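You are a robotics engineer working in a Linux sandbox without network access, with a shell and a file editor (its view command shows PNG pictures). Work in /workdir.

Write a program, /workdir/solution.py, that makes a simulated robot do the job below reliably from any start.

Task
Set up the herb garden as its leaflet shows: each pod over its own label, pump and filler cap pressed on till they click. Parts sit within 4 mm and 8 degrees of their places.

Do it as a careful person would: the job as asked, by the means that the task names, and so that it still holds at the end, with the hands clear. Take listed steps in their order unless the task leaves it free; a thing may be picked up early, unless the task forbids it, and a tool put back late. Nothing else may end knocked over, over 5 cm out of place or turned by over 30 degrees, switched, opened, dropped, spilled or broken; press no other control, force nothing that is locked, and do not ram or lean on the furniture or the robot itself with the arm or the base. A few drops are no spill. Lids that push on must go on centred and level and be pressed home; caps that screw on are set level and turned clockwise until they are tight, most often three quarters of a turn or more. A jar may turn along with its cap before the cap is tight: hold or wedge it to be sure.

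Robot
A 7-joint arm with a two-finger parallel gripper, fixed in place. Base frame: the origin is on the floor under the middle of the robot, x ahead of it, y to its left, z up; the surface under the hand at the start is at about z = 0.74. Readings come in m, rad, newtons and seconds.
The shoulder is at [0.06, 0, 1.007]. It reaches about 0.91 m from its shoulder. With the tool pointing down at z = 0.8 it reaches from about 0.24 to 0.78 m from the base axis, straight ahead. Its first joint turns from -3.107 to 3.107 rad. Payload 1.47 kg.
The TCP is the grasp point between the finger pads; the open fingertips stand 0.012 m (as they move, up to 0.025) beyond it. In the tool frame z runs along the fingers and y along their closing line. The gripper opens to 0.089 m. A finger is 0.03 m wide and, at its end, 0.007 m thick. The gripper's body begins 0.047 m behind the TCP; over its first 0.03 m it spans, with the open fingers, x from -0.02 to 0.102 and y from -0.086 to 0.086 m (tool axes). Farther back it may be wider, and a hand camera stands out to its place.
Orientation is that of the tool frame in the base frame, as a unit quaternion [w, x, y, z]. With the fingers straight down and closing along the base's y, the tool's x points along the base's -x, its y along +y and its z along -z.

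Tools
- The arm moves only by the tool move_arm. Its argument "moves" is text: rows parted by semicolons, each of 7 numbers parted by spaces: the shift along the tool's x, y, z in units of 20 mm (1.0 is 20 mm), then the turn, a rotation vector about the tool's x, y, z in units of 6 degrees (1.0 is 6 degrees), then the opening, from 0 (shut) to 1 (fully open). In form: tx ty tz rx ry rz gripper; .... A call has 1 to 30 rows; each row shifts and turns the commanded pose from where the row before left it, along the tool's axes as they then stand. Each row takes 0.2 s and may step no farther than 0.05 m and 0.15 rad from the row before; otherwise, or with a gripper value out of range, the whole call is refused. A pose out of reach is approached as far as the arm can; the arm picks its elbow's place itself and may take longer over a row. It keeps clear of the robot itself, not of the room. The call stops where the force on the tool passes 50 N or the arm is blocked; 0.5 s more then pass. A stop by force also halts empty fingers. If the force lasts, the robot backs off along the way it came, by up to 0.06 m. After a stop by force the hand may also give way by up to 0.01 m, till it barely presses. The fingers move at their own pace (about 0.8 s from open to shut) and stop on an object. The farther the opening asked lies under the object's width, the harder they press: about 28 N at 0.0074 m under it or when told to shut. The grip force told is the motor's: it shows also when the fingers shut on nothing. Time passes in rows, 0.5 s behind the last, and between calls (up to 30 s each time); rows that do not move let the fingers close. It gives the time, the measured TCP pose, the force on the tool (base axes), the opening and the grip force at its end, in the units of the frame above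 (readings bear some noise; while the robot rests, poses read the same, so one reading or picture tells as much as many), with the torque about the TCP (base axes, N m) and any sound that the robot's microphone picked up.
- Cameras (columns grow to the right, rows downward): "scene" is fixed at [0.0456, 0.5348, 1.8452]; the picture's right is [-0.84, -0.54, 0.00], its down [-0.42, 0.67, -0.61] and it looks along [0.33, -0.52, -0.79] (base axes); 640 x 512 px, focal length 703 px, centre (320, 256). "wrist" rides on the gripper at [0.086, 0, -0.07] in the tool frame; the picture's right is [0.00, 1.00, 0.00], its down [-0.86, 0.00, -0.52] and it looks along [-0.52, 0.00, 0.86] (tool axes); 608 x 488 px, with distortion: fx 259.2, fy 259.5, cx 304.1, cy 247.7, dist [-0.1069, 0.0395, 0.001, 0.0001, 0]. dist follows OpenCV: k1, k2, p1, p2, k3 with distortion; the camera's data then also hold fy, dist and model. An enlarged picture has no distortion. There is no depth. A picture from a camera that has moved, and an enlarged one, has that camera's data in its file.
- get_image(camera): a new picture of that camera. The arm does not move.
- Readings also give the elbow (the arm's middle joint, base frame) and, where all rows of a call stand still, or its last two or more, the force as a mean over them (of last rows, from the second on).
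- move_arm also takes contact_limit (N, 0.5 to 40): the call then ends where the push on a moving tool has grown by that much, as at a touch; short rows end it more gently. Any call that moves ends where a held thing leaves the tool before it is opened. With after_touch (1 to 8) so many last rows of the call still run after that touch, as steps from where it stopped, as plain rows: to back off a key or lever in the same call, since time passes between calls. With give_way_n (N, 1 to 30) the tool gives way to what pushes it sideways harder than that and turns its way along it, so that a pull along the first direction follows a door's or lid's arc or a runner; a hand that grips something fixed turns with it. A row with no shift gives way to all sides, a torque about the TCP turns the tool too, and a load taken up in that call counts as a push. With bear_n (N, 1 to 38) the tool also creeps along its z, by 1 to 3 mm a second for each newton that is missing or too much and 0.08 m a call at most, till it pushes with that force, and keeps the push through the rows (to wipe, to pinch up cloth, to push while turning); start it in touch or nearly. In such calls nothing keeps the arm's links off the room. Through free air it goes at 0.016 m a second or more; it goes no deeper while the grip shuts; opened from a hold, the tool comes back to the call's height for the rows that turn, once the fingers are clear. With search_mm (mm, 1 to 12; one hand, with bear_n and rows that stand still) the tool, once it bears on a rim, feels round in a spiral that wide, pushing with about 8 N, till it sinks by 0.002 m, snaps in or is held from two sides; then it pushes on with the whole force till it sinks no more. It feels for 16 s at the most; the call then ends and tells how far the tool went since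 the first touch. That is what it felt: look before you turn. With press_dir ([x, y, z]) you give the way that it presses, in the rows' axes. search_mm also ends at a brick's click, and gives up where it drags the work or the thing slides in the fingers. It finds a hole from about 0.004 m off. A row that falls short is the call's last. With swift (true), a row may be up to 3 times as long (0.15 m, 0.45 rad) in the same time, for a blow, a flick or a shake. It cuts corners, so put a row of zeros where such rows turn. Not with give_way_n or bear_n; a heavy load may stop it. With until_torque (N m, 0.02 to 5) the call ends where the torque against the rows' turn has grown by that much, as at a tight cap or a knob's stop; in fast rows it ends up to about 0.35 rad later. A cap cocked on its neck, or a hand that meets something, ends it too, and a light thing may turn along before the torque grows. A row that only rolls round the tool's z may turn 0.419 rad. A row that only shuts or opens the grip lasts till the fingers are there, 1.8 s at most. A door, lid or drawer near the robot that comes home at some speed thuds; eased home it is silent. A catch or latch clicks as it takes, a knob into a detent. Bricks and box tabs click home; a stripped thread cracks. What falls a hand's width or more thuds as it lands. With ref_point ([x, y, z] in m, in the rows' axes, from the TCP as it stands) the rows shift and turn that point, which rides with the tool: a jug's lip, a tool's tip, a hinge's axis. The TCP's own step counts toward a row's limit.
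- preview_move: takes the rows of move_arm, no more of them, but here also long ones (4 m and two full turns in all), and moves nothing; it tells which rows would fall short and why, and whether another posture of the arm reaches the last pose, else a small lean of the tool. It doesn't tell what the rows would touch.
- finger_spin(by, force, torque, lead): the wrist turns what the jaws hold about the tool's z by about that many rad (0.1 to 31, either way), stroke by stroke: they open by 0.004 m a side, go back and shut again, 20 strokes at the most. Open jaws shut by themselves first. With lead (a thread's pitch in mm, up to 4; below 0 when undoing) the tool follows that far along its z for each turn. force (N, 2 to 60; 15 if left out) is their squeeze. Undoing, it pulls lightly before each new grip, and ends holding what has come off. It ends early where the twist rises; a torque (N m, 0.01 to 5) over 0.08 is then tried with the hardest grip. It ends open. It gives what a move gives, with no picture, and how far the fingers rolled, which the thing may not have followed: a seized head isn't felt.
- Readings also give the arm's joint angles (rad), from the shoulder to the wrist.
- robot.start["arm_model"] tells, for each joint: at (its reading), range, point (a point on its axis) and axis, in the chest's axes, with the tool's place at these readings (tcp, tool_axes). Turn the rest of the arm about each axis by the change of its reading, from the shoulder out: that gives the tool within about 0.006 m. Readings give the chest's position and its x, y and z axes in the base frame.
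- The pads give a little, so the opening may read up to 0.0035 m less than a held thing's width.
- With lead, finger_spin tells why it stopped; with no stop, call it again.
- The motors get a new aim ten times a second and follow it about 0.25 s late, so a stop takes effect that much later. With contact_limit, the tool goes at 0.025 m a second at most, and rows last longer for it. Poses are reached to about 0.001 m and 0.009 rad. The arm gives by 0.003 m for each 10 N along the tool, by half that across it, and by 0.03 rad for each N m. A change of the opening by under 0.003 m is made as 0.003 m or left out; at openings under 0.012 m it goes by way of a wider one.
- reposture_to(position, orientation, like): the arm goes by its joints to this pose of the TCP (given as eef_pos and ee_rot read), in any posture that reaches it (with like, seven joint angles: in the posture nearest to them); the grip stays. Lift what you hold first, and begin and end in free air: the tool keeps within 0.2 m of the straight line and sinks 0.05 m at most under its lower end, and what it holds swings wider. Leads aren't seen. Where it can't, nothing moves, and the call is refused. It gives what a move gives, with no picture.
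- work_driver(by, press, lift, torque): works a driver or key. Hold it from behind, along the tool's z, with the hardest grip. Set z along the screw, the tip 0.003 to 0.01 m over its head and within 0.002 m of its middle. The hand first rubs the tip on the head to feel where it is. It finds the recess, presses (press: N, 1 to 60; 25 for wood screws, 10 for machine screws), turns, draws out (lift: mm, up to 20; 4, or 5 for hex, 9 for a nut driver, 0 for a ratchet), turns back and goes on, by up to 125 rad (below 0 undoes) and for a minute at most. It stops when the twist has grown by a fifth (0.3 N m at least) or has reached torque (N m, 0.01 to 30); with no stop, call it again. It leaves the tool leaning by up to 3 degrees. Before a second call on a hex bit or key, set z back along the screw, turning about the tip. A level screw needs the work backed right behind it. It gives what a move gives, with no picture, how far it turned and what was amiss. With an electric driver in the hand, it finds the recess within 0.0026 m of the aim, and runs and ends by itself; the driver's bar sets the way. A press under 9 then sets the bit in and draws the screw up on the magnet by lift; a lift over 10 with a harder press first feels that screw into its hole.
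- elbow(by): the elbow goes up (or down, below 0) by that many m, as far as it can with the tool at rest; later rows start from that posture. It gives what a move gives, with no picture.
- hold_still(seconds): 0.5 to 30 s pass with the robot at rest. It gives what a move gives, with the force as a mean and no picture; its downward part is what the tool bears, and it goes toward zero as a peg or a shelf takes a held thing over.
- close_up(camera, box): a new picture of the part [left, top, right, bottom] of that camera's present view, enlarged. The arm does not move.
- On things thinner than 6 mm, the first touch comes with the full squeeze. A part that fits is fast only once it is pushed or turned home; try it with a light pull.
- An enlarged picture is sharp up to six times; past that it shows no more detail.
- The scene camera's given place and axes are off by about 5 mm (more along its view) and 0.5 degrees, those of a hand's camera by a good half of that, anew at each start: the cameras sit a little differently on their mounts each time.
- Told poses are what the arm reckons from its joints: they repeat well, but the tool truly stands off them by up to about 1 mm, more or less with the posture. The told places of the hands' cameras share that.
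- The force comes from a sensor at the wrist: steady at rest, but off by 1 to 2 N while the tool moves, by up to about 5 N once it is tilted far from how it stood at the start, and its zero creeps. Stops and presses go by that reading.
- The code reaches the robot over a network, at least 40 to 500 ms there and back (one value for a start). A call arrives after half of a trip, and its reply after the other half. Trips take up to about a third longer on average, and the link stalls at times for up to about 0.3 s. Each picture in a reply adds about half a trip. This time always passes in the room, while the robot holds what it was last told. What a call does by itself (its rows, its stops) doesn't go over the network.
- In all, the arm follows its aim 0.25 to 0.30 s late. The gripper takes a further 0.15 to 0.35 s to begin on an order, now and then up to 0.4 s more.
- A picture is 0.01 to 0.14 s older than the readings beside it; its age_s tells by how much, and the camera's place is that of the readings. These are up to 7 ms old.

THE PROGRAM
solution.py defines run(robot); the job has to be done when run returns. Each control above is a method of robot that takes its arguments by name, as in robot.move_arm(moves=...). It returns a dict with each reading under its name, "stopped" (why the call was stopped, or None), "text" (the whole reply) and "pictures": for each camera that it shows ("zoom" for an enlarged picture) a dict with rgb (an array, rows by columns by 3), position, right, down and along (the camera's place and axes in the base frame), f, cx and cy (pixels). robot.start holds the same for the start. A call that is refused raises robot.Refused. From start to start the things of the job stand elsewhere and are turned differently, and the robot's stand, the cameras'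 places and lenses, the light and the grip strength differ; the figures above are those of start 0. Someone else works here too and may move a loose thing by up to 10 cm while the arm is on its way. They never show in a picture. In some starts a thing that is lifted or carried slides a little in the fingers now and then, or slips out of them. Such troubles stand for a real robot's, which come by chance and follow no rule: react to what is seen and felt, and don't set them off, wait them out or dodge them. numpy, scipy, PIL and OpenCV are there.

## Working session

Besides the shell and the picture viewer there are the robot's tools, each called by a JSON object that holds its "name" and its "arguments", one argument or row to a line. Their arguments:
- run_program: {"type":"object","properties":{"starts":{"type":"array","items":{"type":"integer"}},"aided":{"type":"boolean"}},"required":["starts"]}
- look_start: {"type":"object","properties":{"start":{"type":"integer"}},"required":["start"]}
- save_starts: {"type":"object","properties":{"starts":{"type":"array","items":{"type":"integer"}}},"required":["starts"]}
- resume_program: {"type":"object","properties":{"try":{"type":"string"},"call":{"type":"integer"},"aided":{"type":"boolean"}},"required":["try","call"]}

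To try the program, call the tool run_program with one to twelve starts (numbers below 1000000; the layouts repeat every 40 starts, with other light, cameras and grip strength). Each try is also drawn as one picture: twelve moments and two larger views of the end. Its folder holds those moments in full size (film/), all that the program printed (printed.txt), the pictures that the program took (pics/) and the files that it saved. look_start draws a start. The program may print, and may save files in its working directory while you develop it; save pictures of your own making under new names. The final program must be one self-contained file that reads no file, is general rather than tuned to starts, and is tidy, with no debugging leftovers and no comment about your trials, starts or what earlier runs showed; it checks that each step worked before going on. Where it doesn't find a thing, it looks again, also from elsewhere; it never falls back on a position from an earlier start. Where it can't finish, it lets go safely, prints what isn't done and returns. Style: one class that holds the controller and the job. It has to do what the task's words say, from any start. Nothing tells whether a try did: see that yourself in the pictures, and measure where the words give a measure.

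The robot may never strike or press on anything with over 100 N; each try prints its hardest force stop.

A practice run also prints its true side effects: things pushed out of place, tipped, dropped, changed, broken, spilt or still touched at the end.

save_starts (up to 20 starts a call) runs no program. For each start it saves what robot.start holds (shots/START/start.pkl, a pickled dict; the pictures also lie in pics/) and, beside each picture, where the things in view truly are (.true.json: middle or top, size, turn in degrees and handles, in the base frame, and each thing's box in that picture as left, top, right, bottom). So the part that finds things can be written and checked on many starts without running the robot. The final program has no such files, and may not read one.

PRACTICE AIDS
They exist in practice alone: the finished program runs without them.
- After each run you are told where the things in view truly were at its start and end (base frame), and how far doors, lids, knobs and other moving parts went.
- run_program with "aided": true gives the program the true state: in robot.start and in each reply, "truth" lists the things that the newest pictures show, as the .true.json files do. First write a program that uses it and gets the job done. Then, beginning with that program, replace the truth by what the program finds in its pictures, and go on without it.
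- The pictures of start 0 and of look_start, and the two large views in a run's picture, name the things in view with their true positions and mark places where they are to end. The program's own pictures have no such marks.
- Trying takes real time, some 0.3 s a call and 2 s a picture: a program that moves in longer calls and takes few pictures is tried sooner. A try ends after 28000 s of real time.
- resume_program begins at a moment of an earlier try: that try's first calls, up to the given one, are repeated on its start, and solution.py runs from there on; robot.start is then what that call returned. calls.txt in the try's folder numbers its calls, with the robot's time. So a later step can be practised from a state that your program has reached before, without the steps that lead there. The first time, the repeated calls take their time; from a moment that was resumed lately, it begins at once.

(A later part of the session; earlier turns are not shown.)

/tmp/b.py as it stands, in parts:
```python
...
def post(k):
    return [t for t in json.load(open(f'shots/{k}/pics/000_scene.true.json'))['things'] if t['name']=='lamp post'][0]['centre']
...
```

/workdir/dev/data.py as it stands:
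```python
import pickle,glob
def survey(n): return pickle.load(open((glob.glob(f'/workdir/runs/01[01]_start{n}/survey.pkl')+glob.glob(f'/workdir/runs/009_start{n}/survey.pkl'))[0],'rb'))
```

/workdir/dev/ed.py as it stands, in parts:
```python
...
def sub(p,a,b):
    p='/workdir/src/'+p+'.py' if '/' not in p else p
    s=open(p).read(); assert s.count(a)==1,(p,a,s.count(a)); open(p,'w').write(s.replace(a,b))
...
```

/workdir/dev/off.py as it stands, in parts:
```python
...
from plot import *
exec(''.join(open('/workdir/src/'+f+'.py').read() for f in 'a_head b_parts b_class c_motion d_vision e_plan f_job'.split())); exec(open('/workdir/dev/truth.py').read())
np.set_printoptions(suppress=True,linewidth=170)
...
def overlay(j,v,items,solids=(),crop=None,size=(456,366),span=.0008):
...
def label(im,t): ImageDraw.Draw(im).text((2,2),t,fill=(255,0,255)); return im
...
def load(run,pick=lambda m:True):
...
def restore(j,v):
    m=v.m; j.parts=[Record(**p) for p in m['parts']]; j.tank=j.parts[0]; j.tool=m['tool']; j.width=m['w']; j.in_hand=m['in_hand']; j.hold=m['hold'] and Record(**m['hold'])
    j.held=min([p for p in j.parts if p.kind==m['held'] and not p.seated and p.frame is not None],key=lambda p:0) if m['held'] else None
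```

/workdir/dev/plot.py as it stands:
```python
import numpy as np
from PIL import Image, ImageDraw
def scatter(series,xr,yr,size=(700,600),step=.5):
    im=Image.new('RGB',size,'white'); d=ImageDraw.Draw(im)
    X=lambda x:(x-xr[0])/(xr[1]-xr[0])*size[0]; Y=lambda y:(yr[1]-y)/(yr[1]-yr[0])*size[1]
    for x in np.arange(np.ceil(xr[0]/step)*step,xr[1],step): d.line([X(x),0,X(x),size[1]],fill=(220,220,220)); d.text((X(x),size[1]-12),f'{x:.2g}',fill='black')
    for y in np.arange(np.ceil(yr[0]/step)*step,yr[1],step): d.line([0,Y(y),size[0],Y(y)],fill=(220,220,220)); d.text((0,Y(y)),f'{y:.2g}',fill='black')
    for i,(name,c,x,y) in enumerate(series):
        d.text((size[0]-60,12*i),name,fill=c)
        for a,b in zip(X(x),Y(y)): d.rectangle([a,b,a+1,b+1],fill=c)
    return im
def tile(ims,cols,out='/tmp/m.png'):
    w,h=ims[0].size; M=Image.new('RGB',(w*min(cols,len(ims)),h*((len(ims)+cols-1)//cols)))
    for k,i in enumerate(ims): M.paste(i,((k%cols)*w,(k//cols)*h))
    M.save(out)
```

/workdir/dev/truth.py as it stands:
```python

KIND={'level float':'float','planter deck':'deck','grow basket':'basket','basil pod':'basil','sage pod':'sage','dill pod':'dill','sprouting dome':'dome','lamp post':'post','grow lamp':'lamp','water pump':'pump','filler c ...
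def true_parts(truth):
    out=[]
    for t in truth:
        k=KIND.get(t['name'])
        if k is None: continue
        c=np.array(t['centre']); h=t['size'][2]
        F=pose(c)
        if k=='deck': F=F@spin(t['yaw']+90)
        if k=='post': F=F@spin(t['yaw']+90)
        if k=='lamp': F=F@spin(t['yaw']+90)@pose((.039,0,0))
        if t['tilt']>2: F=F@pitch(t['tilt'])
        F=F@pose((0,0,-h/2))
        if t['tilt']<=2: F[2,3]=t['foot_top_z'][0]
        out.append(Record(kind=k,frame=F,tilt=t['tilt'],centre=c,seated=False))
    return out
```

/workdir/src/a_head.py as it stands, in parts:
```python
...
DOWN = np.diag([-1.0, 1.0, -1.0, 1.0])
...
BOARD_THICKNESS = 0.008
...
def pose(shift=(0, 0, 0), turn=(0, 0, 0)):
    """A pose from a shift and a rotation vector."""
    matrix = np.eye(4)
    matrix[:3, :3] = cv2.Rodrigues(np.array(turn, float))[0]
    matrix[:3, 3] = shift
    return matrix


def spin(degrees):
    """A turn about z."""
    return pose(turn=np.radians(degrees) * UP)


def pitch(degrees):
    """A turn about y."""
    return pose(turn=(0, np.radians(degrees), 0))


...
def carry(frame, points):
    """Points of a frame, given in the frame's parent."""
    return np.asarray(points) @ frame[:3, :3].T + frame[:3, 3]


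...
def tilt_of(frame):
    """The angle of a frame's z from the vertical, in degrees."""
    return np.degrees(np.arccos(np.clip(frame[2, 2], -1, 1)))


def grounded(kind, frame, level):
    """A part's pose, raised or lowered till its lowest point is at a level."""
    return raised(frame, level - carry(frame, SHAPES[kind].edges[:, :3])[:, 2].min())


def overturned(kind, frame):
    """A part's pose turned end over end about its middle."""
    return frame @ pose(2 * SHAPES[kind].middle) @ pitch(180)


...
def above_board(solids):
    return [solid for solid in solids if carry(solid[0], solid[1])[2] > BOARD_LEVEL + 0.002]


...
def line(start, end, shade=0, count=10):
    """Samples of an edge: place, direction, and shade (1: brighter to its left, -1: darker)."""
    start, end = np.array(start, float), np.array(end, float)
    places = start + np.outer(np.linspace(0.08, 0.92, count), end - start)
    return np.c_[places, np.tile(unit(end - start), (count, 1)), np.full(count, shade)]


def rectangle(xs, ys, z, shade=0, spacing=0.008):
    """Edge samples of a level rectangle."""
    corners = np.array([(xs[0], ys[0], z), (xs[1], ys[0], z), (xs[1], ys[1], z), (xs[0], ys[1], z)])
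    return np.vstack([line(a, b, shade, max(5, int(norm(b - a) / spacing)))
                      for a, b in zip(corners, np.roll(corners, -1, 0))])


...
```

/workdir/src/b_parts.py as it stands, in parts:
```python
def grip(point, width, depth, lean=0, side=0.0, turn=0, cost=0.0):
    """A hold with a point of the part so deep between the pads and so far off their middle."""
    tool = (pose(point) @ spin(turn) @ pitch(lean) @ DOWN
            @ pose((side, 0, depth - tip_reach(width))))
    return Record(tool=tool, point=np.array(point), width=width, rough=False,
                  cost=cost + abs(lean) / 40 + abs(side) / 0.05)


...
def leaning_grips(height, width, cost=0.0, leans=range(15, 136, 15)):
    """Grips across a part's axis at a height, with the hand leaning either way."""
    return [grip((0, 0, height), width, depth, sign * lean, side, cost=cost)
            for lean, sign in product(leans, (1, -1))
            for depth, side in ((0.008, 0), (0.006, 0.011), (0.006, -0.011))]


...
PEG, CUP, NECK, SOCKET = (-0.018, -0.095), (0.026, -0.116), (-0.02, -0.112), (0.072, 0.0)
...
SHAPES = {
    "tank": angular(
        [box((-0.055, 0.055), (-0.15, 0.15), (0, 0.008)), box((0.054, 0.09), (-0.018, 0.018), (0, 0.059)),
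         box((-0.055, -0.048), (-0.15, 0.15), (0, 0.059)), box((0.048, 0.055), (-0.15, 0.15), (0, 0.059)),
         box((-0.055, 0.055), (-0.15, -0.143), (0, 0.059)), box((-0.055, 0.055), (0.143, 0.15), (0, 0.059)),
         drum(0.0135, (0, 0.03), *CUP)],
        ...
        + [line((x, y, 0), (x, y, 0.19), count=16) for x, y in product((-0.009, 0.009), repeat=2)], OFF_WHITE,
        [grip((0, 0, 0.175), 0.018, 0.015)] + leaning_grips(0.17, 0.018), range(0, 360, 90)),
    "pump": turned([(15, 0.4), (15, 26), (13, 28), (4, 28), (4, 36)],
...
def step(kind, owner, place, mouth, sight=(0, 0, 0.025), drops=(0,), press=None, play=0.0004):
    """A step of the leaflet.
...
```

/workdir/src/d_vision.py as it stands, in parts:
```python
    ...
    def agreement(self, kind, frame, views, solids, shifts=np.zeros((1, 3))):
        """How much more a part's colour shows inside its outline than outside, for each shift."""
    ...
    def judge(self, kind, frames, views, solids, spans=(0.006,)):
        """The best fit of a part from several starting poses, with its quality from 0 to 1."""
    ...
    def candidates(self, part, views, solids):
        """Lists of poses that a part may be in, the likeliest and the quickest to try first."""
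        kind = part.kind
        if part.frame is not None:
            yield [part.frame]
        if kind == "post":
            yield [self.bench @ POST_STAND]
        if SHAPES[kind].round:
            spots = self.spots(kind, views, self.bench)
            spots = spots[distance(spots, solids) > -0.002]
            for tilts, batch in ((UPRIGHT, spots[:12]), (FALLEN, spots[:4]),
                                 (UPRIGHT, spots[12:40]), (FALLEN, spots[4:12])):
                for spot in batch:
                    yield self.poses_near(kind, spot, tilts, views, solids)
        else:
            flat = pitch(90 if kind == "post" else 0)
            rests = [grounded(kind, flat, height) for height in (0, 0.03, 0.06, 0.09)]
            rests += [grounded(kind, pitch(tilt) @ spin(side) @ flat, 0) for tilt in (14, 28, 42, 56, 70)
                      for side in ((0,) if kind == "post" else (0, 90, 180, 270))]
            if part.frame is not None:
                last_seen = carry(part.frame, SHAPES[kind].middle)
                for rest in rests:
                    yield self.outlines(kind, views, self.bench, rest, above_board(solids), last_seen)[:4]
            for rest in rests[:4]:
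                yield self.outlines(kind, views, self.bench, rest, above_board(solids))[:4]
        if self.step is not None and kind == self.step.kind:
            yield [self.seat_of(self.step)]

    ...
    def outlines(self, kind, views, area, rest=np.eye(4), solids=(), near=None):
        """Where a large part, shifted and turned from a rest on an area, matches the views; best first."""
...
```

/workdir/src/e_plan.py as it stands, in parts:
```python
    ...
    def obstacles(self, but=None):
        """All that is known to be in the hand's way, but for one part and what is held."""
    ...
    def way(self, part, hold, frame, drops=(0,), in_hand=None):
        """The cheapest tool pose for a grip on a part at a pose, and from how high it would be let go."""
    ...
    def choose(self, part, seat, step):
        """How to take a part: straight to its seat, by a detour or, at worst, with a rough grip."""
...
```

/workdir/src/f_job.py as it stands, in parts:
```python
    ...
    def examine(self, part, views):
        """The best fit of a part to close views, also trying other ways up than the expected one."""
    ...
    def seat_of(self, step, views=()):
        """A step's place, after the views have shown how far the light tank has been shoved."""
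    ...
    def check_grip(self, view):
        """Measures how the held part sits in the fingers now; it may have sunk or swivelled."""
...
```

```bash
cd /workdir && cat > /tmp/t60.py <<'E'
exec(open('/workdir/dev/off.py').read())
j,V=load('034_start60',lambda m:450<m['call']<505 and m['held'])
ims=[]
for v in V[:1]+V[-1:]:
    restore(j,v); print(v.name, v.f, v.m['hold']['point'], (inv(v.m['hold']['tool'])).round(3), v.m['tool'].round(3))
    ims+=[Image.fromarray(v.raw), overlay(j,v,[('post',j.tool@j.in_hand),('tank',j.tank.frame)],size=(608,488),span=.002)]
tile(ims,2)
E
python3 /tmp/t60.py
```

```text
453 insert 530.4 [0.   0.   0.17] [[ 0.259  0.     0.966 -0.175]
 [ 0.     1.     0.     0.   ]
 [-0.966 -0.     0.259 -0.025]
 [ 0.     0.     0.     1.   ]] [[ 0.006 -1.     0.003  0.681]
 [ 0.264 -0.001 -0.965 -0.098]
 [ 0.965  0.006  0.264  1.007]
 [ 0.     0.     0.     1.   ]]
499 insert 542.3 [0.   0.   0.17] [[ 0.259  0.     0.966 -0.175]
 [ 0.     1.     0.     0.   ]
 [-0.966 -0.     0.259 -0.025]
 [ 0.     0.     0.     1.   ]] [[-0.008 -1.    -0.01   0.681]
 [ 0.206  0.008 -0.979 -0.096]
 [ 0.979 -0.01   0.206  1.008]
 [ 0.     0.     0.     1.   ]]
```

View /tmp/m.png

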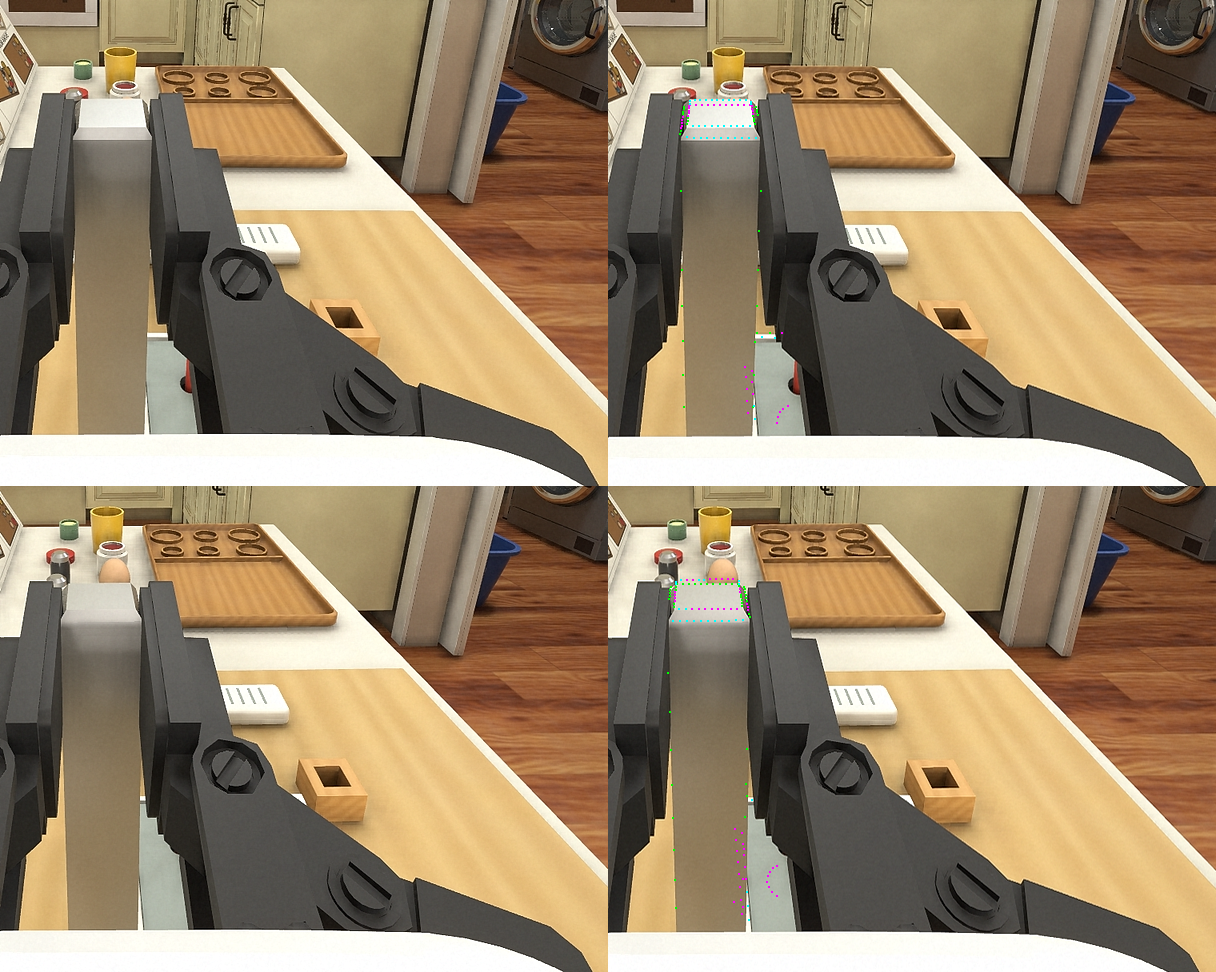

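```bash
cd /workdir && cat > /tmp/t61.py <<'E'
exec(open('/workdir/dev/off.py').read())
j,V=load('034_start60',lambda m:550<m['call']<578 and 'sweep' in m['tag'])
print([v.name for v in V]); T=[t for v in V for t in v.m['truth'] if t['name']=='lamp post']; print(T[:1])
tile([label(Image.fromarray(v.raw).resize((456,366)),v.name) for v in V[1:4]+V[6:9]],3)
E
python3 /tmp/t61.py
```

```text
['555 sweep', '557 sweep', '559 sweep', '561 sweep', '563 sweep', '568 sweep', '570 sweep', '572 sweep', '574 sweep', '576 sweep']
[{'name': 'lamp post', 'centre': [0.766, -0.093, 0.749], 'size': [0.018, 0.018, 0.19], 'yaw': 16.0, 'tilt': 90, 'foot_top_z': [0.74, 0.758]}]
```

View /tmp/m.png

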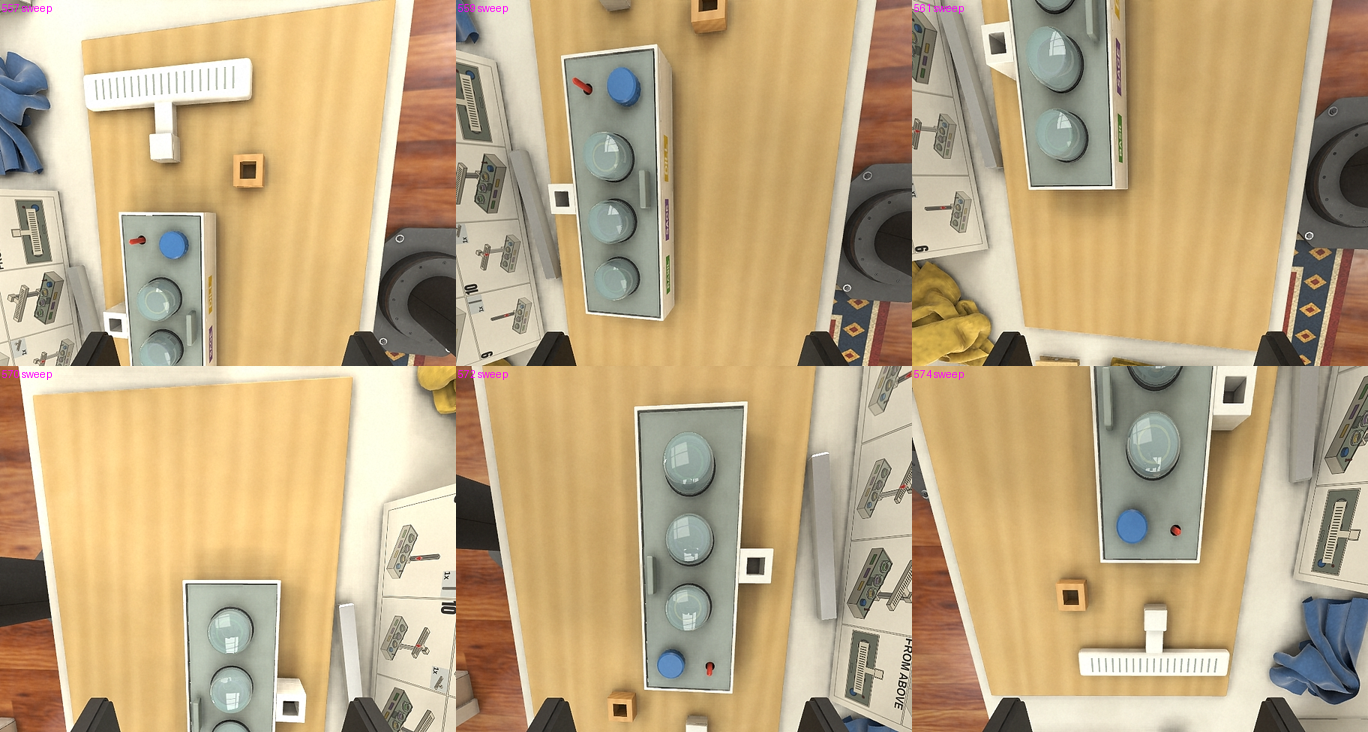

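```bash
cd /workdir && cat > /tmp/t61.py <<'E'
exec(open('/workdir/dev/off.py').read())
j,V=load('034_start60',lambda m:550<m['call']<578 and 'sweep' in m['tag'])
restore(j,V[-1]); j.leaflet=V[-1].m['leaflet']; post=[p for p in j.parts if p.kind=='post'][0]; solids=j.obstacles(post)
C=np.array([.766,-.093,.749]); mid=lambda f:carry(f,SHAPES['post'].middle)
print('last',mid(post.frame).round(3), j.bench[:3,3])
for h in (0,-.008):
    rest=grounded('post',pitch(90),h); t=time.time()
    F=j.outlines('post',V,j.bench,rest,above_board(solids),mid(post.frame)); print(h,time.time()-t)
    for f in F[:8]:
        r=j.judge('post',[f],V,solids); print('  ',((mid(f)-C)*1e3).round(0),np.degrees(np.arctan2(f[1,2],f[0,2])).round(),round(r.quality,2),round(r.support,2),r.frame is not None and (((mid(r.frame)-C)*1e3).round(0), j.agreement('post',r.frame,V,solids).round(2)))
for yaw in (84,87,90,93,96,99):
    f=pose(C)@spin(yaw)@pitch(90)@pose(-SHAPES['post'].middle); r=j.judge('post',[f],V,solids); print(yaw,round(r.quality,2),round(r.support,2),((mid(r.frame)-C)*1e3).round(0),j.agreement('post',r.frame,V,solids).round(2))
E
python3 /tmp/t61.py
```

```text
last [ 0.691 -0.177  0.799] [ 0.60769596 -0.11949927  0.74761887]
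0 4.573095083236694
   [-123.  -59.    8.] -177.0 0.26 0.44 (array([-120.,  -60.,    1.]), array([0.1]))
   [-124.  -60.    8.] 3.0 0.29 0.55 (array([-121.,  -61.,    2.]), array([0.01]))
   [-206.  -89.    8.] -90.0 0.49 0.89 (array([-206.,  -83.,   10.]), array([0.63]))
   [-208.  -90.    8.] 90.0 0.43 0.8 (array([-206.,  -84.,    8.]), array([0.66]))
   [ -34. -213.    7.] -102.0 0.28 0.33 (array([ -34., -213.,    2.]), array([-0.18]))
   [ -36. -291.    7.] 21.0 0.29 0.52 (array([ -24., -292.,    2.]), array([0.34]))
   [ -69. -165.    8.] -132.0 0.19 0.35 (array([ -69., -169.,   -1.]), array([-0.05]))
   [-213. -210.    8.] -72.0 0.34 0.39 (array([-209., -212.,    4.]), array([-0.07]))
-0.008 4.56396746635437
   [-123.  -22.   -0.] 177.0 0.29 0.55 (array([-117.,  -18.,   -1.]), array([-0.03]))
   [-122.  -56.   -0.] 0.0 0.25 0.45 (array([-119.,  -57.,   -0.]), array([0.07]))
   [ 1.  1. -1.] 99.0 0.69 0.79 (array([ 1., -0., -1.]), array([-0.01]))
   [ 0.  2. -1.] -81.0 0.68 0.78 (array([ 0.,  1., -2.]), array([-0.01]))
   [ -30. -213.   -1.] -102.0 0.21 0.32 (array([ -29., -213.,   -3.]), array([-0.18]))
   [-16.   4.  -1.] 90.0 0.46 0.52 (array([-19.,   4.,   0.]), array([0.02]))
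   [  96. -139.   -1.] -90.0 0.34 0.88 (array([ 100., -141.,    0.]), array([0.75]))
   [ 113. -315.   -1.] 120.0 0.49 0.59 (array([ 117., -316.,   -6.]), array([-0.38]))
84 0.35 0.44 [ 5. -1. -4.] [-0.]
87 0.16 0.46 [ 3.  0. -6.] [-0.]
90 0.32 0.47 [ 2.  0. -4.] [-0.]
93 0.71 0.81 [ 2. -0. -1.] [-0.02]
96 0.69 0.8 [ 1. -0. -1.] [-0.01]
99 0.7 0.8 [ 1. -0. -1.] [-0.01]
```

```bash
cd /workdir && cat > /tmp/e.py <<'E'
exec(open('/workdir/dev/ed.py').read())
sub('d_vision',"for height in (0, 0.03, 0.06, 0.09)]","for height in (0, -BOARD_THICKNESS, 0.03, 0.06, 0.09)]")
sub('d_vision',"for rest in rests[:4]:","for rest in rests[:5]:")
sub('b_parts',"""[grip((0, 0, 0.175), 0.018, 0.015)] + leaning_grips(0.17, 0.018), range(0, 360, 90)),""",
"""[grip((0, 0, 0.175), 0.018, 0.015)] + leaning_grips(0.17, 0.018, leans=(15, 30, 45))
        + leaning_grips(0.17, 0.018, 4.0, (60, 75, 90)) + leaning_grips(0.12, 0.018, leans=(60, 75, 90, 105)),
        range(0, 360, 90)),""")
E
cat dev/ed.py; python3 /tmp/e.py; cat > /tmp/t62.py <<'E'
exec(open('/workdir/dev/off.py').read())
for h in SHAPES['post'].grips: print(h.point,round(h.cost,2),round(tilt_of(h.tool@DOWN)),h.tool[:3,0].round(2))
for call in (442,540):
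    j,V=load('034_start60',lambda m:call<m['call']<call+12)
    restore(j,V[0]); j.leaflet=V[0].m['leaflet']; post=[p for p in j.parts if p.kind=='post'][0]; j.held=None
    st=step("post", Record(part=j.tank), (*SOCKET, 0.022), 0.038); j.step=st
    t=time.time(); w=j.choose(post,j.seat_of(st),st); print(w.cost,w.hold.point,w.hold.cost,hasattr(w,'stage'),time.time()-t)
post.frame=pose((.766,-.093,.749))@spin(96)@pitch(90)@pose(-SHAPES['post'].middle)
for _ in range(2):
    t=time.time(); w=j.choose(post,j.seat_of(st),st); print(w.cost,w.cost<np.inf and (w.hold.point,w.hold.cost,w.hold.rough,hasattr(w,'stage')),time.time()-t); post.frame=overturned('post',post.frame)
E
python3 /tmp/t62.py
```

```text
import re
def sub(p,a,b):
    p='/workdir/src/'+p+'.py' if '/' not in p else p
    s=open(p).read(); assert s.count(a)==1,(p,a,s.count(a)); open(p,'w').write(s.replace(a,b))
def swap(p,first,until,new):
    p='/workdir/src/'+p+'.py' if '/' not in p else p
    s=open(p).read(); a=s.index(first); b=s.index(until,a) if until else len(s); open(p,'w').write(s[:a]+new+s[b:])
[0.    0.    0.175] 0.0 0 [-1.  0.  0.]
[0.   0.   0.17] 0.38 15 [-0.97  0.    0.26]
[0.   0.   0.17] 0.38 15 [-0.97  0.   -0.26]
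[0.   0.   0.17] 0.59 15 [-0.97  0.    0.26]
[0.   0.   0.17] 0.59 15 [-0.97  0.    0.26]
[0.   0.   0.17] 0.59 15 [-0.97  0.   -0.26]
[0.   0.   0.17] 0.59 15 [-0.97  0.   -0.26]
[0.   0.   0.17] 0.75 30 [-0.87  0.    0.5 ]
[0.   0.   0.17] 0.75 30 [-0.87  0.   -0.5 ]
[0.   0.   0.17] 0.97 30 [-0.87  0.    0.5 ]
[0.   0.   0.17] 0.97 30 [-0.87  0.    0.5 ]
[0.   0.   0.17] 0.97 30 [-0.87  0.   -0.5 ]
[0.   0.   0.17] 0.97 30 [-0.87  0.   -0.5 ]
[0.   0.   0.17] 1.12 45 [-0.71  0.    0.71]
[0.   0.   0.17] 1.12 45 [-0.71  0.   -0.71]
[0.   0.   0.17] 1.34 45 [-0.71  0.    0.71]
[0.   0.   0.17] 1.34 45 [-0.71  0.    0.71]
[0.   0.   0.17] 1.34 45 [-0.71  0.   -0.71]
[0.   0.   0.17] 1.34 45 [-0.71  0.   -0.71]
[0.   0.   0.12] 1.5 60 [-0.5   0.    0.87]
[0.   0.   0.12] 1.5 60 [-0.5   0.   -0.87]
[0.   0.   0.12] 1.72 60 [-0.5   0.    0.87]
[0.   0.   0.12] 1.72 60 [-0.5   0.    0.87]
[0.   0.   0.12] 1.72 60 [-0.5   0.   -0.87]
[0.   0.   0.12] 1.72 60 [-0.5   0.   -0.87]
[0.   0.   0.12] 1.88 75 [-0.26  0.    0.97]
[0.   0.   0.12] 1.88 75 [-0.26  0.   -0.97]
[0.   0.   0.12] 2.09 75 [-0.26  0.    0.97]
[0.   0.   0.12] 2.09 75 [-0.26  0.    0.97]
[0.   0.   0.12] 2.09 75 [-0.26  0.   -0.97]
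[0.   0.   0.12] 2.09 75 [-0.26  0.   -0.97]
[0.   0.   0.12] 2.25 90 [-0.  0.  1.]
[0.   0.   0.12] 2.25 90 [-0.  0. -1.]
[0.   0.   0.12] 2.47 90 [-0.  0.  1.]
[0.   0.   0.12] 2.47 90 [-0.  0.  1.]
[0.   0.   0.12] 2.47 90 [-0.  0. -1.]
[0.   0.   0.12] 2.47 90 [-0.  0. -1.]
[0.   0.   0.12] 2.62 105 [0.26 0.   0.97]
[0.   0.   0.12] 2.62 105 [ 0.26  0.   -0.97]
[0.   0.   0.12] 2.84 105 [0.26 0.   0.97]
[0.   0.   0.12] 2.84 105 [0.26 0.   0.97]
[0.   0.   0.12] 2.84 105 [ 0.26  0.   -0.97]
[0.   0.   0.12] 2.84 105 [ 0.26  0.   -0.97]
[0.   0.   0.17] 5.5 60 [-0.5   0.    0.87]
[0.   0.   0.17] 5.5 60 [-0.5   0.   -0.87]
[0.   0.   0.17] 5.72 60 [-0.5   0.    0.87]
[0.   0.   0.17] 5.72 60 [-0.5   0.    0.87]
[0.   0.   0.17] 5.72 60 [-0.5   0.   -0.87]
[0.   0.   0.17] 5.72 60 [-0.5   0.   -0.87]
[0.   0.   0.17] 5.88 75 [-0.26  0.    0.97]
[0.   0.   0.17] 5.88 75 [-0.26  0.   -0.97]
[0.   0.   0.17] 6.09 75 [-0.26  0.    0.97]
[0.   0.   0.17] 6.09 75 [-0.26  0.    0.97]
[0.   0.   0.17] 6.09 75 [-0.26  0.   -0.97]
[0.   0.   0.17] 6.09 75 [-0.26  0.   -0.97]
[0.   0.   0.17] 6.25 90 [-0.  0.  1.]
[0.   0.   0.17] 6.25 90 [-0.  0. -1.]
[0.   0.   0.17] 6.47 90 [-0.  0.  1.]
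[0.   0.   0.17] 6.47 90 [-0.  0.  1.]
[0.   0.   0.17] 6.47 90 [-0.  0. -1.]
[0.   0.   0.17] 6.47 90 [-0.  0. -1.]
14.892657295681298 [-0.0000006   0.00011503  0.09449796] 11.071019497513946 True 26.480468034744263
0.7515746151336228 [0.    0.    0.175] 0.0 False 0.08140015602111816
10.947708521181731 (array([0.  , 0.  , 0.17]), 5.72, True, True) 33.787686586380005
16.432980296663892 (array([ 0.    , -0.    ,  0.0945]), np.float64(10.672050247602089), True, True) 28.739059925079346
```

```bash
cd /workdir && cat > /tmp/t62.py <<'E'
exec(open('/workdir/dev/off.py').read())
call=442
j,V=load('034_start60',lambda m:call-3<m['call']<call+12)
tile([label(Image.fromarray(v.raw).resize((456,366)),v.name) for v in V],3)
restore(j,V[2]); j.leaflet=V[0].m['leaflet']; post=[p for p in j.parts if p.kind=='post'][0]; j.held=None
st=step("post", Record(part=j.tank), (*SOCKET, 0.022), 0.038); j.step=st; seat=j.seat_of(st)
print((inv(j.bench)@post.frame).round(3))
for z in (.17,.145,.12):
  for lean in (45,60,75,90,105):
    print(z,lean,[(round(j.way(post,h,post.frame).cost,1),round(j.way(post,h,seat).cost,1)) for h in leaning_grips(z,.018,leans=(lean,))])
E
python3 /tmp/t62.py | sed 's/np.float64//g'
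```

```text
[[-0.14   0.013  0.99  -0.103]
 [-0.006  1.    -0.014 -0.201]
 [-0.99  -0.008 -0.14   0.036]
 [ 0.     0.     0.     1.   ]]
0.17 45 [((inf), (0.9)), ((inf), (1.0)), ((inf), (1.0)), ((inf), (0.9)), ((inf), (1.0)), ((inf), (1.0))]
0.17 60 [((inf), (1.2)), ((inf), (1.4)), ((inf), (1.4)), ((inf), (1.2)), ((inf), (1.4)), ((inf), (1.4))]
0.17 75 [((inf), (1.7)), ((inf), (1.8)), ((inf), (1.8)), ((inf), (1.7)), ((inf), (1.8)), ((inf), (1.8))]
0.17 90 [((inf), (2.1)), ((inf), (2.2)), ((inf), (2.2)), ((inf), (2.1)), ((inf), (2.2)), ((inf), (2.2))]
0.17 105 [((inf), (2.6)), ((1.9), (2.7)), ((inf), (2.7)), ((inf), (3.3)), ((inf), (3.5)), ((1.9), (3.5))]
0.145 45 [((inf), (0.9)), ((inf), (1.0)), ((inf), (1.0)), ((inf), (0.9)), ((inf), (1.0)), ((inf), (1.0))]
0.145 60 [((inf), (1.2)), ((inf), (1.4)), ((inf), (1.4)), ((inf), (1.2)), ((inf), (1.4)), ((inf), (1.4))]
0.145 75 [((inf), (1.7)), ((inf), (1.8)), ((inf), (1.8)), ((inf), (1.7)), ((inf), (1.8)), ((inf), (1.8))]
0.145 90 [((inf), (2.1)), ((inf), (2.2)), ((inf), (2.2)), ((inf), (3.0)), ((inf), (3.5)), ((inf), (2.2))]
0.145 105 [((inf), (2.6)), ((inf), (2.7)), ((inf), (inf)), ((inf), (3.5)), ((inf), (5.2)), ((inf), (3.9))]
0.12 45 [((inf), (0.9)), ((inf), (1.0)), ((inf), (1.0)), ((inf), (0.9)), ((inf), (1.0)), ((inf), (1.0))]
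0.12 60 [((inf), (1.2)), ((inf), (1.4)), ((inf), (1.4)), ((inf), (1.2)), ((inf), (1.4)), ((inf), (1.4))]
0.12 75 [((inf), (1.7)), ((inf), (1.8)), ((inf), (1.8)), ((inf), (2.3)), ((inf), (3.0)), ((inf), (1.8))]
0.12 90 [((inf), (2.1)), ((inf), (2.2)), ((inf), (2.2)), ((inf), (3.4)), ((inf), (3.5)), ((inf), (3.5))]
0.12 105 [((inf), (inf)), ((inf), (inf)), ((inf), (inf)), ((inf), (inf)), ((inf), (inf)), ((inf), (5.9))]
```

View /tmp/m.png

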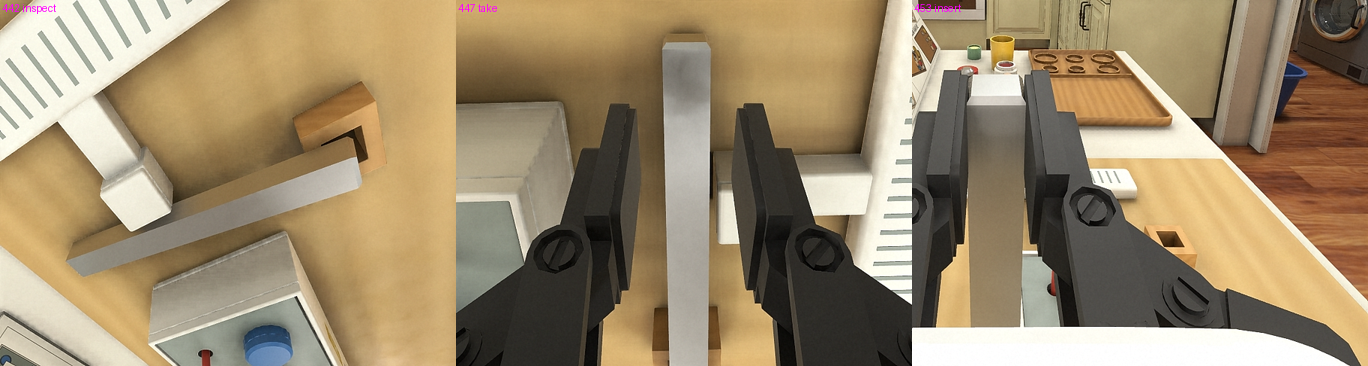

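```bash
cd /workdir && cat > /tmp/t63.py <<'E'
exec(open('/workdir/dev/off.py').read())
j,V=load('034_start60',lambda m:450<m['call']<505 and m['held'])
S=SHAPES['post']
def edges(count,spacing,half=.009):
    return np.vstack([rectangle((-h, h), (-h, h), z, spacing=spacing) for h, z in ((half, 0.001), (half, 0.188), (0.0075, 0.19))]
        + [line((x, y, 0), (x, y, 0.19), count=count) for x, y in product((-half, half), repeat=2)])
for count,spacing,half in ((16,.0015,.009),(60,.0015,.009),(60,.003,.009),(60,.003,.0089),(60,.003,.0088)):
  S.edges=edges(count,spacing,half); out=[]
  for v in V:
    restore(j,v); T=[t for t in v.m['truth'] if t['name']=='lamp post']
    f=j.fit; sup=[]
    def g(*a,**k): r=f(*a,**k); sup.append(round(r[1],2)); return r
    j.fit=g; j.check_grip(v); j.fit=f
    e=(carry(j.tool@j.in_hand,(0,0,.095))-T[0]['centre'])@j.tool[:3,:3]*1e3
    out.append(f'{e[2]:.1f}/{max(sup)}')
  print(count,spacing,half,out)
v=V[0]; restore(j,v); S.edges=edges(60,.003); j.check_grip(v)
tile([overlay(j,v,[('post',j.tool@j.in_hand)],size=(1216,976),span=.002)],1)
E
python3 /tmp/t63.py | sed 's/np.float64//g'
```

```text
16 0.0015 0.009 ['3.4/0.86', '5.2/0.8', '6.2/0.79', '4.3/0.81', '5.8/0.76', '-22.7/0.74']
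60 0.0015 0.009 ['-0.7/0.83', '1.2/0.84', '1.8/0.79', '1.5/0.8', '2.1/0.79', '1.8/0.76']
60 0.003 0.009 ['-1.8/0.84', '0.6/0.86', '1.5/0.81', '1.4/0.83', '7.0/0.84', '0.5/0.81']
60 0.003 0.0089 ['4.1/0.89', '-0.2/0.85', '0.8/0.79', '0.4/0.8', '0.7/0.81', '0.3/0.8']
60 0.003 0.0088 ['-2.8/0.85', '-6.1/0.85', '0.1/0.77', '-1.1/0.8', '-0.5/0.83', '0.2/0.81']
```

View /tmp/m.png

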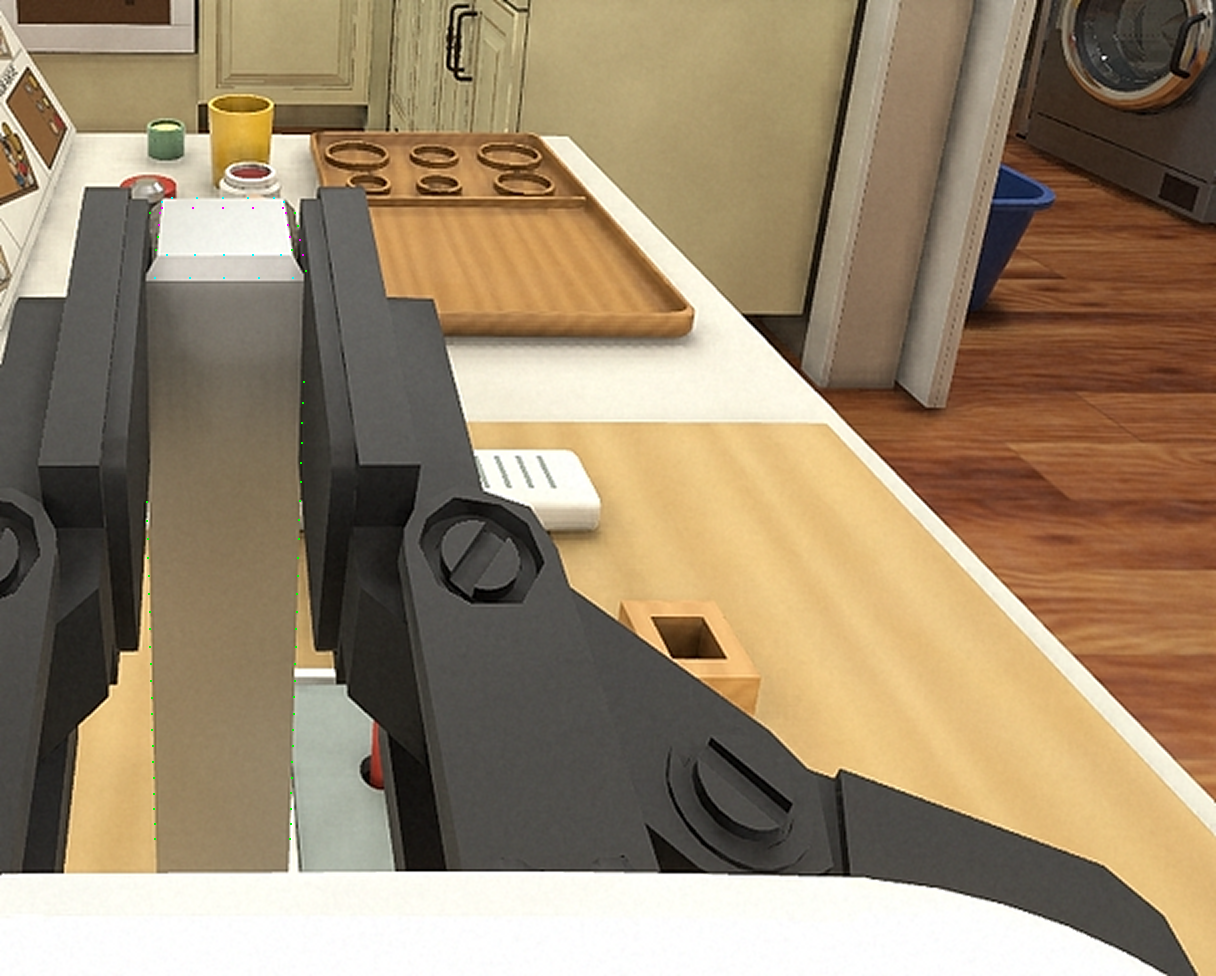

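```bash
cd /workdir && cat > /tmp/t64.py <<'E'
exec(open('/workdir/dev/off.py').read())
S=SHAPES['post']
def edges(count,spacing,half=.009):
    return np.vstack([rectangle((-h, h), (-h, h), z, spacing=spacing) for h, z in ((half, 0.001), (half, 0.188), (0.0075, 0.19))]
        + [line((x, y, 0), (x, y, 0.19), count=count) for x, y in product((-half, half), repeat=2)])
for run in sys.argv[1:]:
  def pick(m):
    P=[p for p in m['parts'] if p['kind']=='post'][0]
    return [p for p in m['parts'] if p['kind']=='cap'][0]['seated'] and not P['seated'] and m['tag'].split('/')[-1] in('inspect','insert')
  j,V=load(run,pick)
  for count in (16,48):
    S.edges=edges(count,.0015); out=[]; i=0
    while i<len(V) and len(out)<4:
      v=V[i]; restore(j,v); post=[p for p in j.parts if p.kind=='post'][0]
      if v.m['held']:
        T=[t for t in v.m['truth'] if t['name']=='lamp post']; f=j.fit; sup=[]
        def g(*a,**k): r=f(*a,**k); sup.append(round(r[1],2)); return r
        j.fit=g; j.check_grip(v); j.fit=f; F=j.tool@j.in_hand; s=max(sup); i+=1; tag='G'
      else:
        T=[t for w in V[i:i+2] for t in w.m['truth'] if t['name']=='lamp post']; r=j.examine(post,V[i:i+2]); F,s=r.frame,r.support; i+=2; tag='I'
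      out.append(f"{tag}{((carry(F,(0,0,.095))-T[0]['centre'])*1e3).round(1) if T else ''} t{tilt_of(F):.1f} s{s:.2f}")
    print(run,count,out)
E
python3 /tmp/t64.py 034_start63 034_start82 034_start83 034_start88 034_start92 024_start0 024_start42 024_start9 024_start11 024_start16 | sed 's/np.float64//g'
```

```text
034_start63 16 ['I[ 0.3  0.5 -0.7] t0.1 s0.90', 'G[ 0.1  0.7 -0.6] t0.6 s0.72', 'I[-0.1  0.  -0.2] t0.2 s0.86']
034_start63 48 ['I[ 0.3  0.5 -0.7] t0.1 s0.94', 'G[ 0.1  0.8 -0.5] t0.6 s0.81', 'I[-0.1  0.  -0.2] t0.1 s0.90']
034_start82 16 ['I[-0.3  0.3 -0.3] t0.0 s0.90', 'G[-0.1  0.3  1.2] t0.2 s0.92', 'I[-0.2  0.1  1.9] t0.5 s0.79']
034_start82 48 ['I[-0.3  0.3 -0.2] t0.1 s0.93', 'G[-0.1  0.3  1.2] t0.2 s0.92', 'I[-0.1  0.   1.8] t0.3 s0.84']
034_start83 16 ['I[ 0.5 -0.7  0.4] t0.1 s0.80', 'G[ 0.5 -0.7  0.2] t0.3 s0.85', 'I[ 0.1 -0.5  0.1] t0.1 s0.84']
034_start83 48 ['I[ 0.5 -0.7  0.4] t0.1 s0.86', 'G[ 0.5 -0.7  0.2] t0.4 s0.88', 'I[ 0.1 -0.5  0.1] t0.0 s0.88']
034_start88 16 ['I[ 0.3 -0.2 -0.3] t0.0 s0.91', 'G[-0.9 -0.2  4. ] t1.0 s0.80', 'I[-0.6 -0.5 -0.2] t0.1 s0.82']
034_start88 48 ['I[ 0.3 -0.2 -0.2] t0.0 s0.93', 'G[-0.2 -0.2 -0.7] t0.6 s0.85', 'I[-0.6 -0.5 -0.2] t0.1 s0.87']
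034_start92 16 ['I[ 0.1 -0.2 -0.1] t0.1 s0.90', 'G[ 0.1 -0.3 -0.1] t0.7 s0.77', 'G[0.4 0.9 0.1] t0.5 s0.79', 'G[-0.4  1.5 -0.3] t0.5 s0.73']
034_start92 48 ['I[ 0.1 -0.2 -0.2] t0.1 s0.94', 'G[ 0.1 -0.3 -0.1] t0.7 s0.84', 'G[ 0.3 -0.2  0.5] t0.5 s0.86', 'G[-0.4 -0.2  0.3] t1.1 s0.83']
024_start0 16 ['I[ 0.7  0.5 -0.3] t0.3 s0.91', 'G[ 0.3  0.5 -1. ] t0.6 s0.79', 'I[-0.2  0.  -0.1] t0.1 s0.85']
024_start0 48 ['I[ 0.7  0.5 -0.3] t0.3 s0.92', 'G[ 0.3  0.5 -1. ] t0.6 s0.84', 'I[-0.3  0.  -0.1] t0.1 s0.88']
024_start42 16 ['I[-0.2 -0.4  0. ] t0.1 s0.89', 'G[0.3 0.  0.4] t0.0 s0.85', 'I[-0.2 -0.4  0.1] t0.2 s0.82']
024_start42 48 ['I[-0.2 -0.4  0. ] t0.1 s0.92', 'G[ 0.3 -0.   0.3] t0.1 s0.86', 'I[-0.3 -0.3  0.1] t0.1 s0.85']
024_start9 16 ['I[-0.8 -0.1 -0.6] t0.7 s0.95', 'G[-1.2  1.5 -0.3] t0.1 s0.87', 'I[-1.8  1.4 -1.4] t0.8 s0.87', 'G[-0.9  1.7  1.2] t4.0 s0.86']
024_start9 48 ['I[-0.9 -0.4 -0.6] t0.9 s0.93', 'G[-1.1  1.5 -0.3] t0.1 s0.88', 'I[-1.8  2.6 -1.5] t1.5 s0.92', 'G[-0.9  1.6  1.2] t4.0 s0.88']
024_start11 16 ['I[-0.9 -0.4 -0.5] t0.4 s0.84', 'G[-1.   0.3 -1.3] t0.2 s0.85', 'I[-1. -0. -1.] t0.1 s0.74']
024_start11 48 ['I[-0.9 -0.3 -0.5] t0.3 s0.89', 'G[-1.   0.3 -1.3] t0.2 s0.90', 'I[-1.  0. -1.] t0.2 s0.82']
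024_start16 16 ['I[-0.4 -0.8 -0.1] t0.6 s0.85', 'G[-0.9  0.9  0.2] t0.0 s0.87', 'G[-1.   2.1  0.7] t0.6 s0.89', 'G[-0.8  2.4  0.5] t0.3 s0.88']
024_start16 48 ['I[-0.4 -0.6 -0.1] t0.5 s0.90', 'G[-0.9  0.9  0.2] t0.0 s0.89', 'G[-1.   2.1  0.7] t0.6 s0.89', 'G[-0.8  2.4  0.4] t0.2 s0.91']
```

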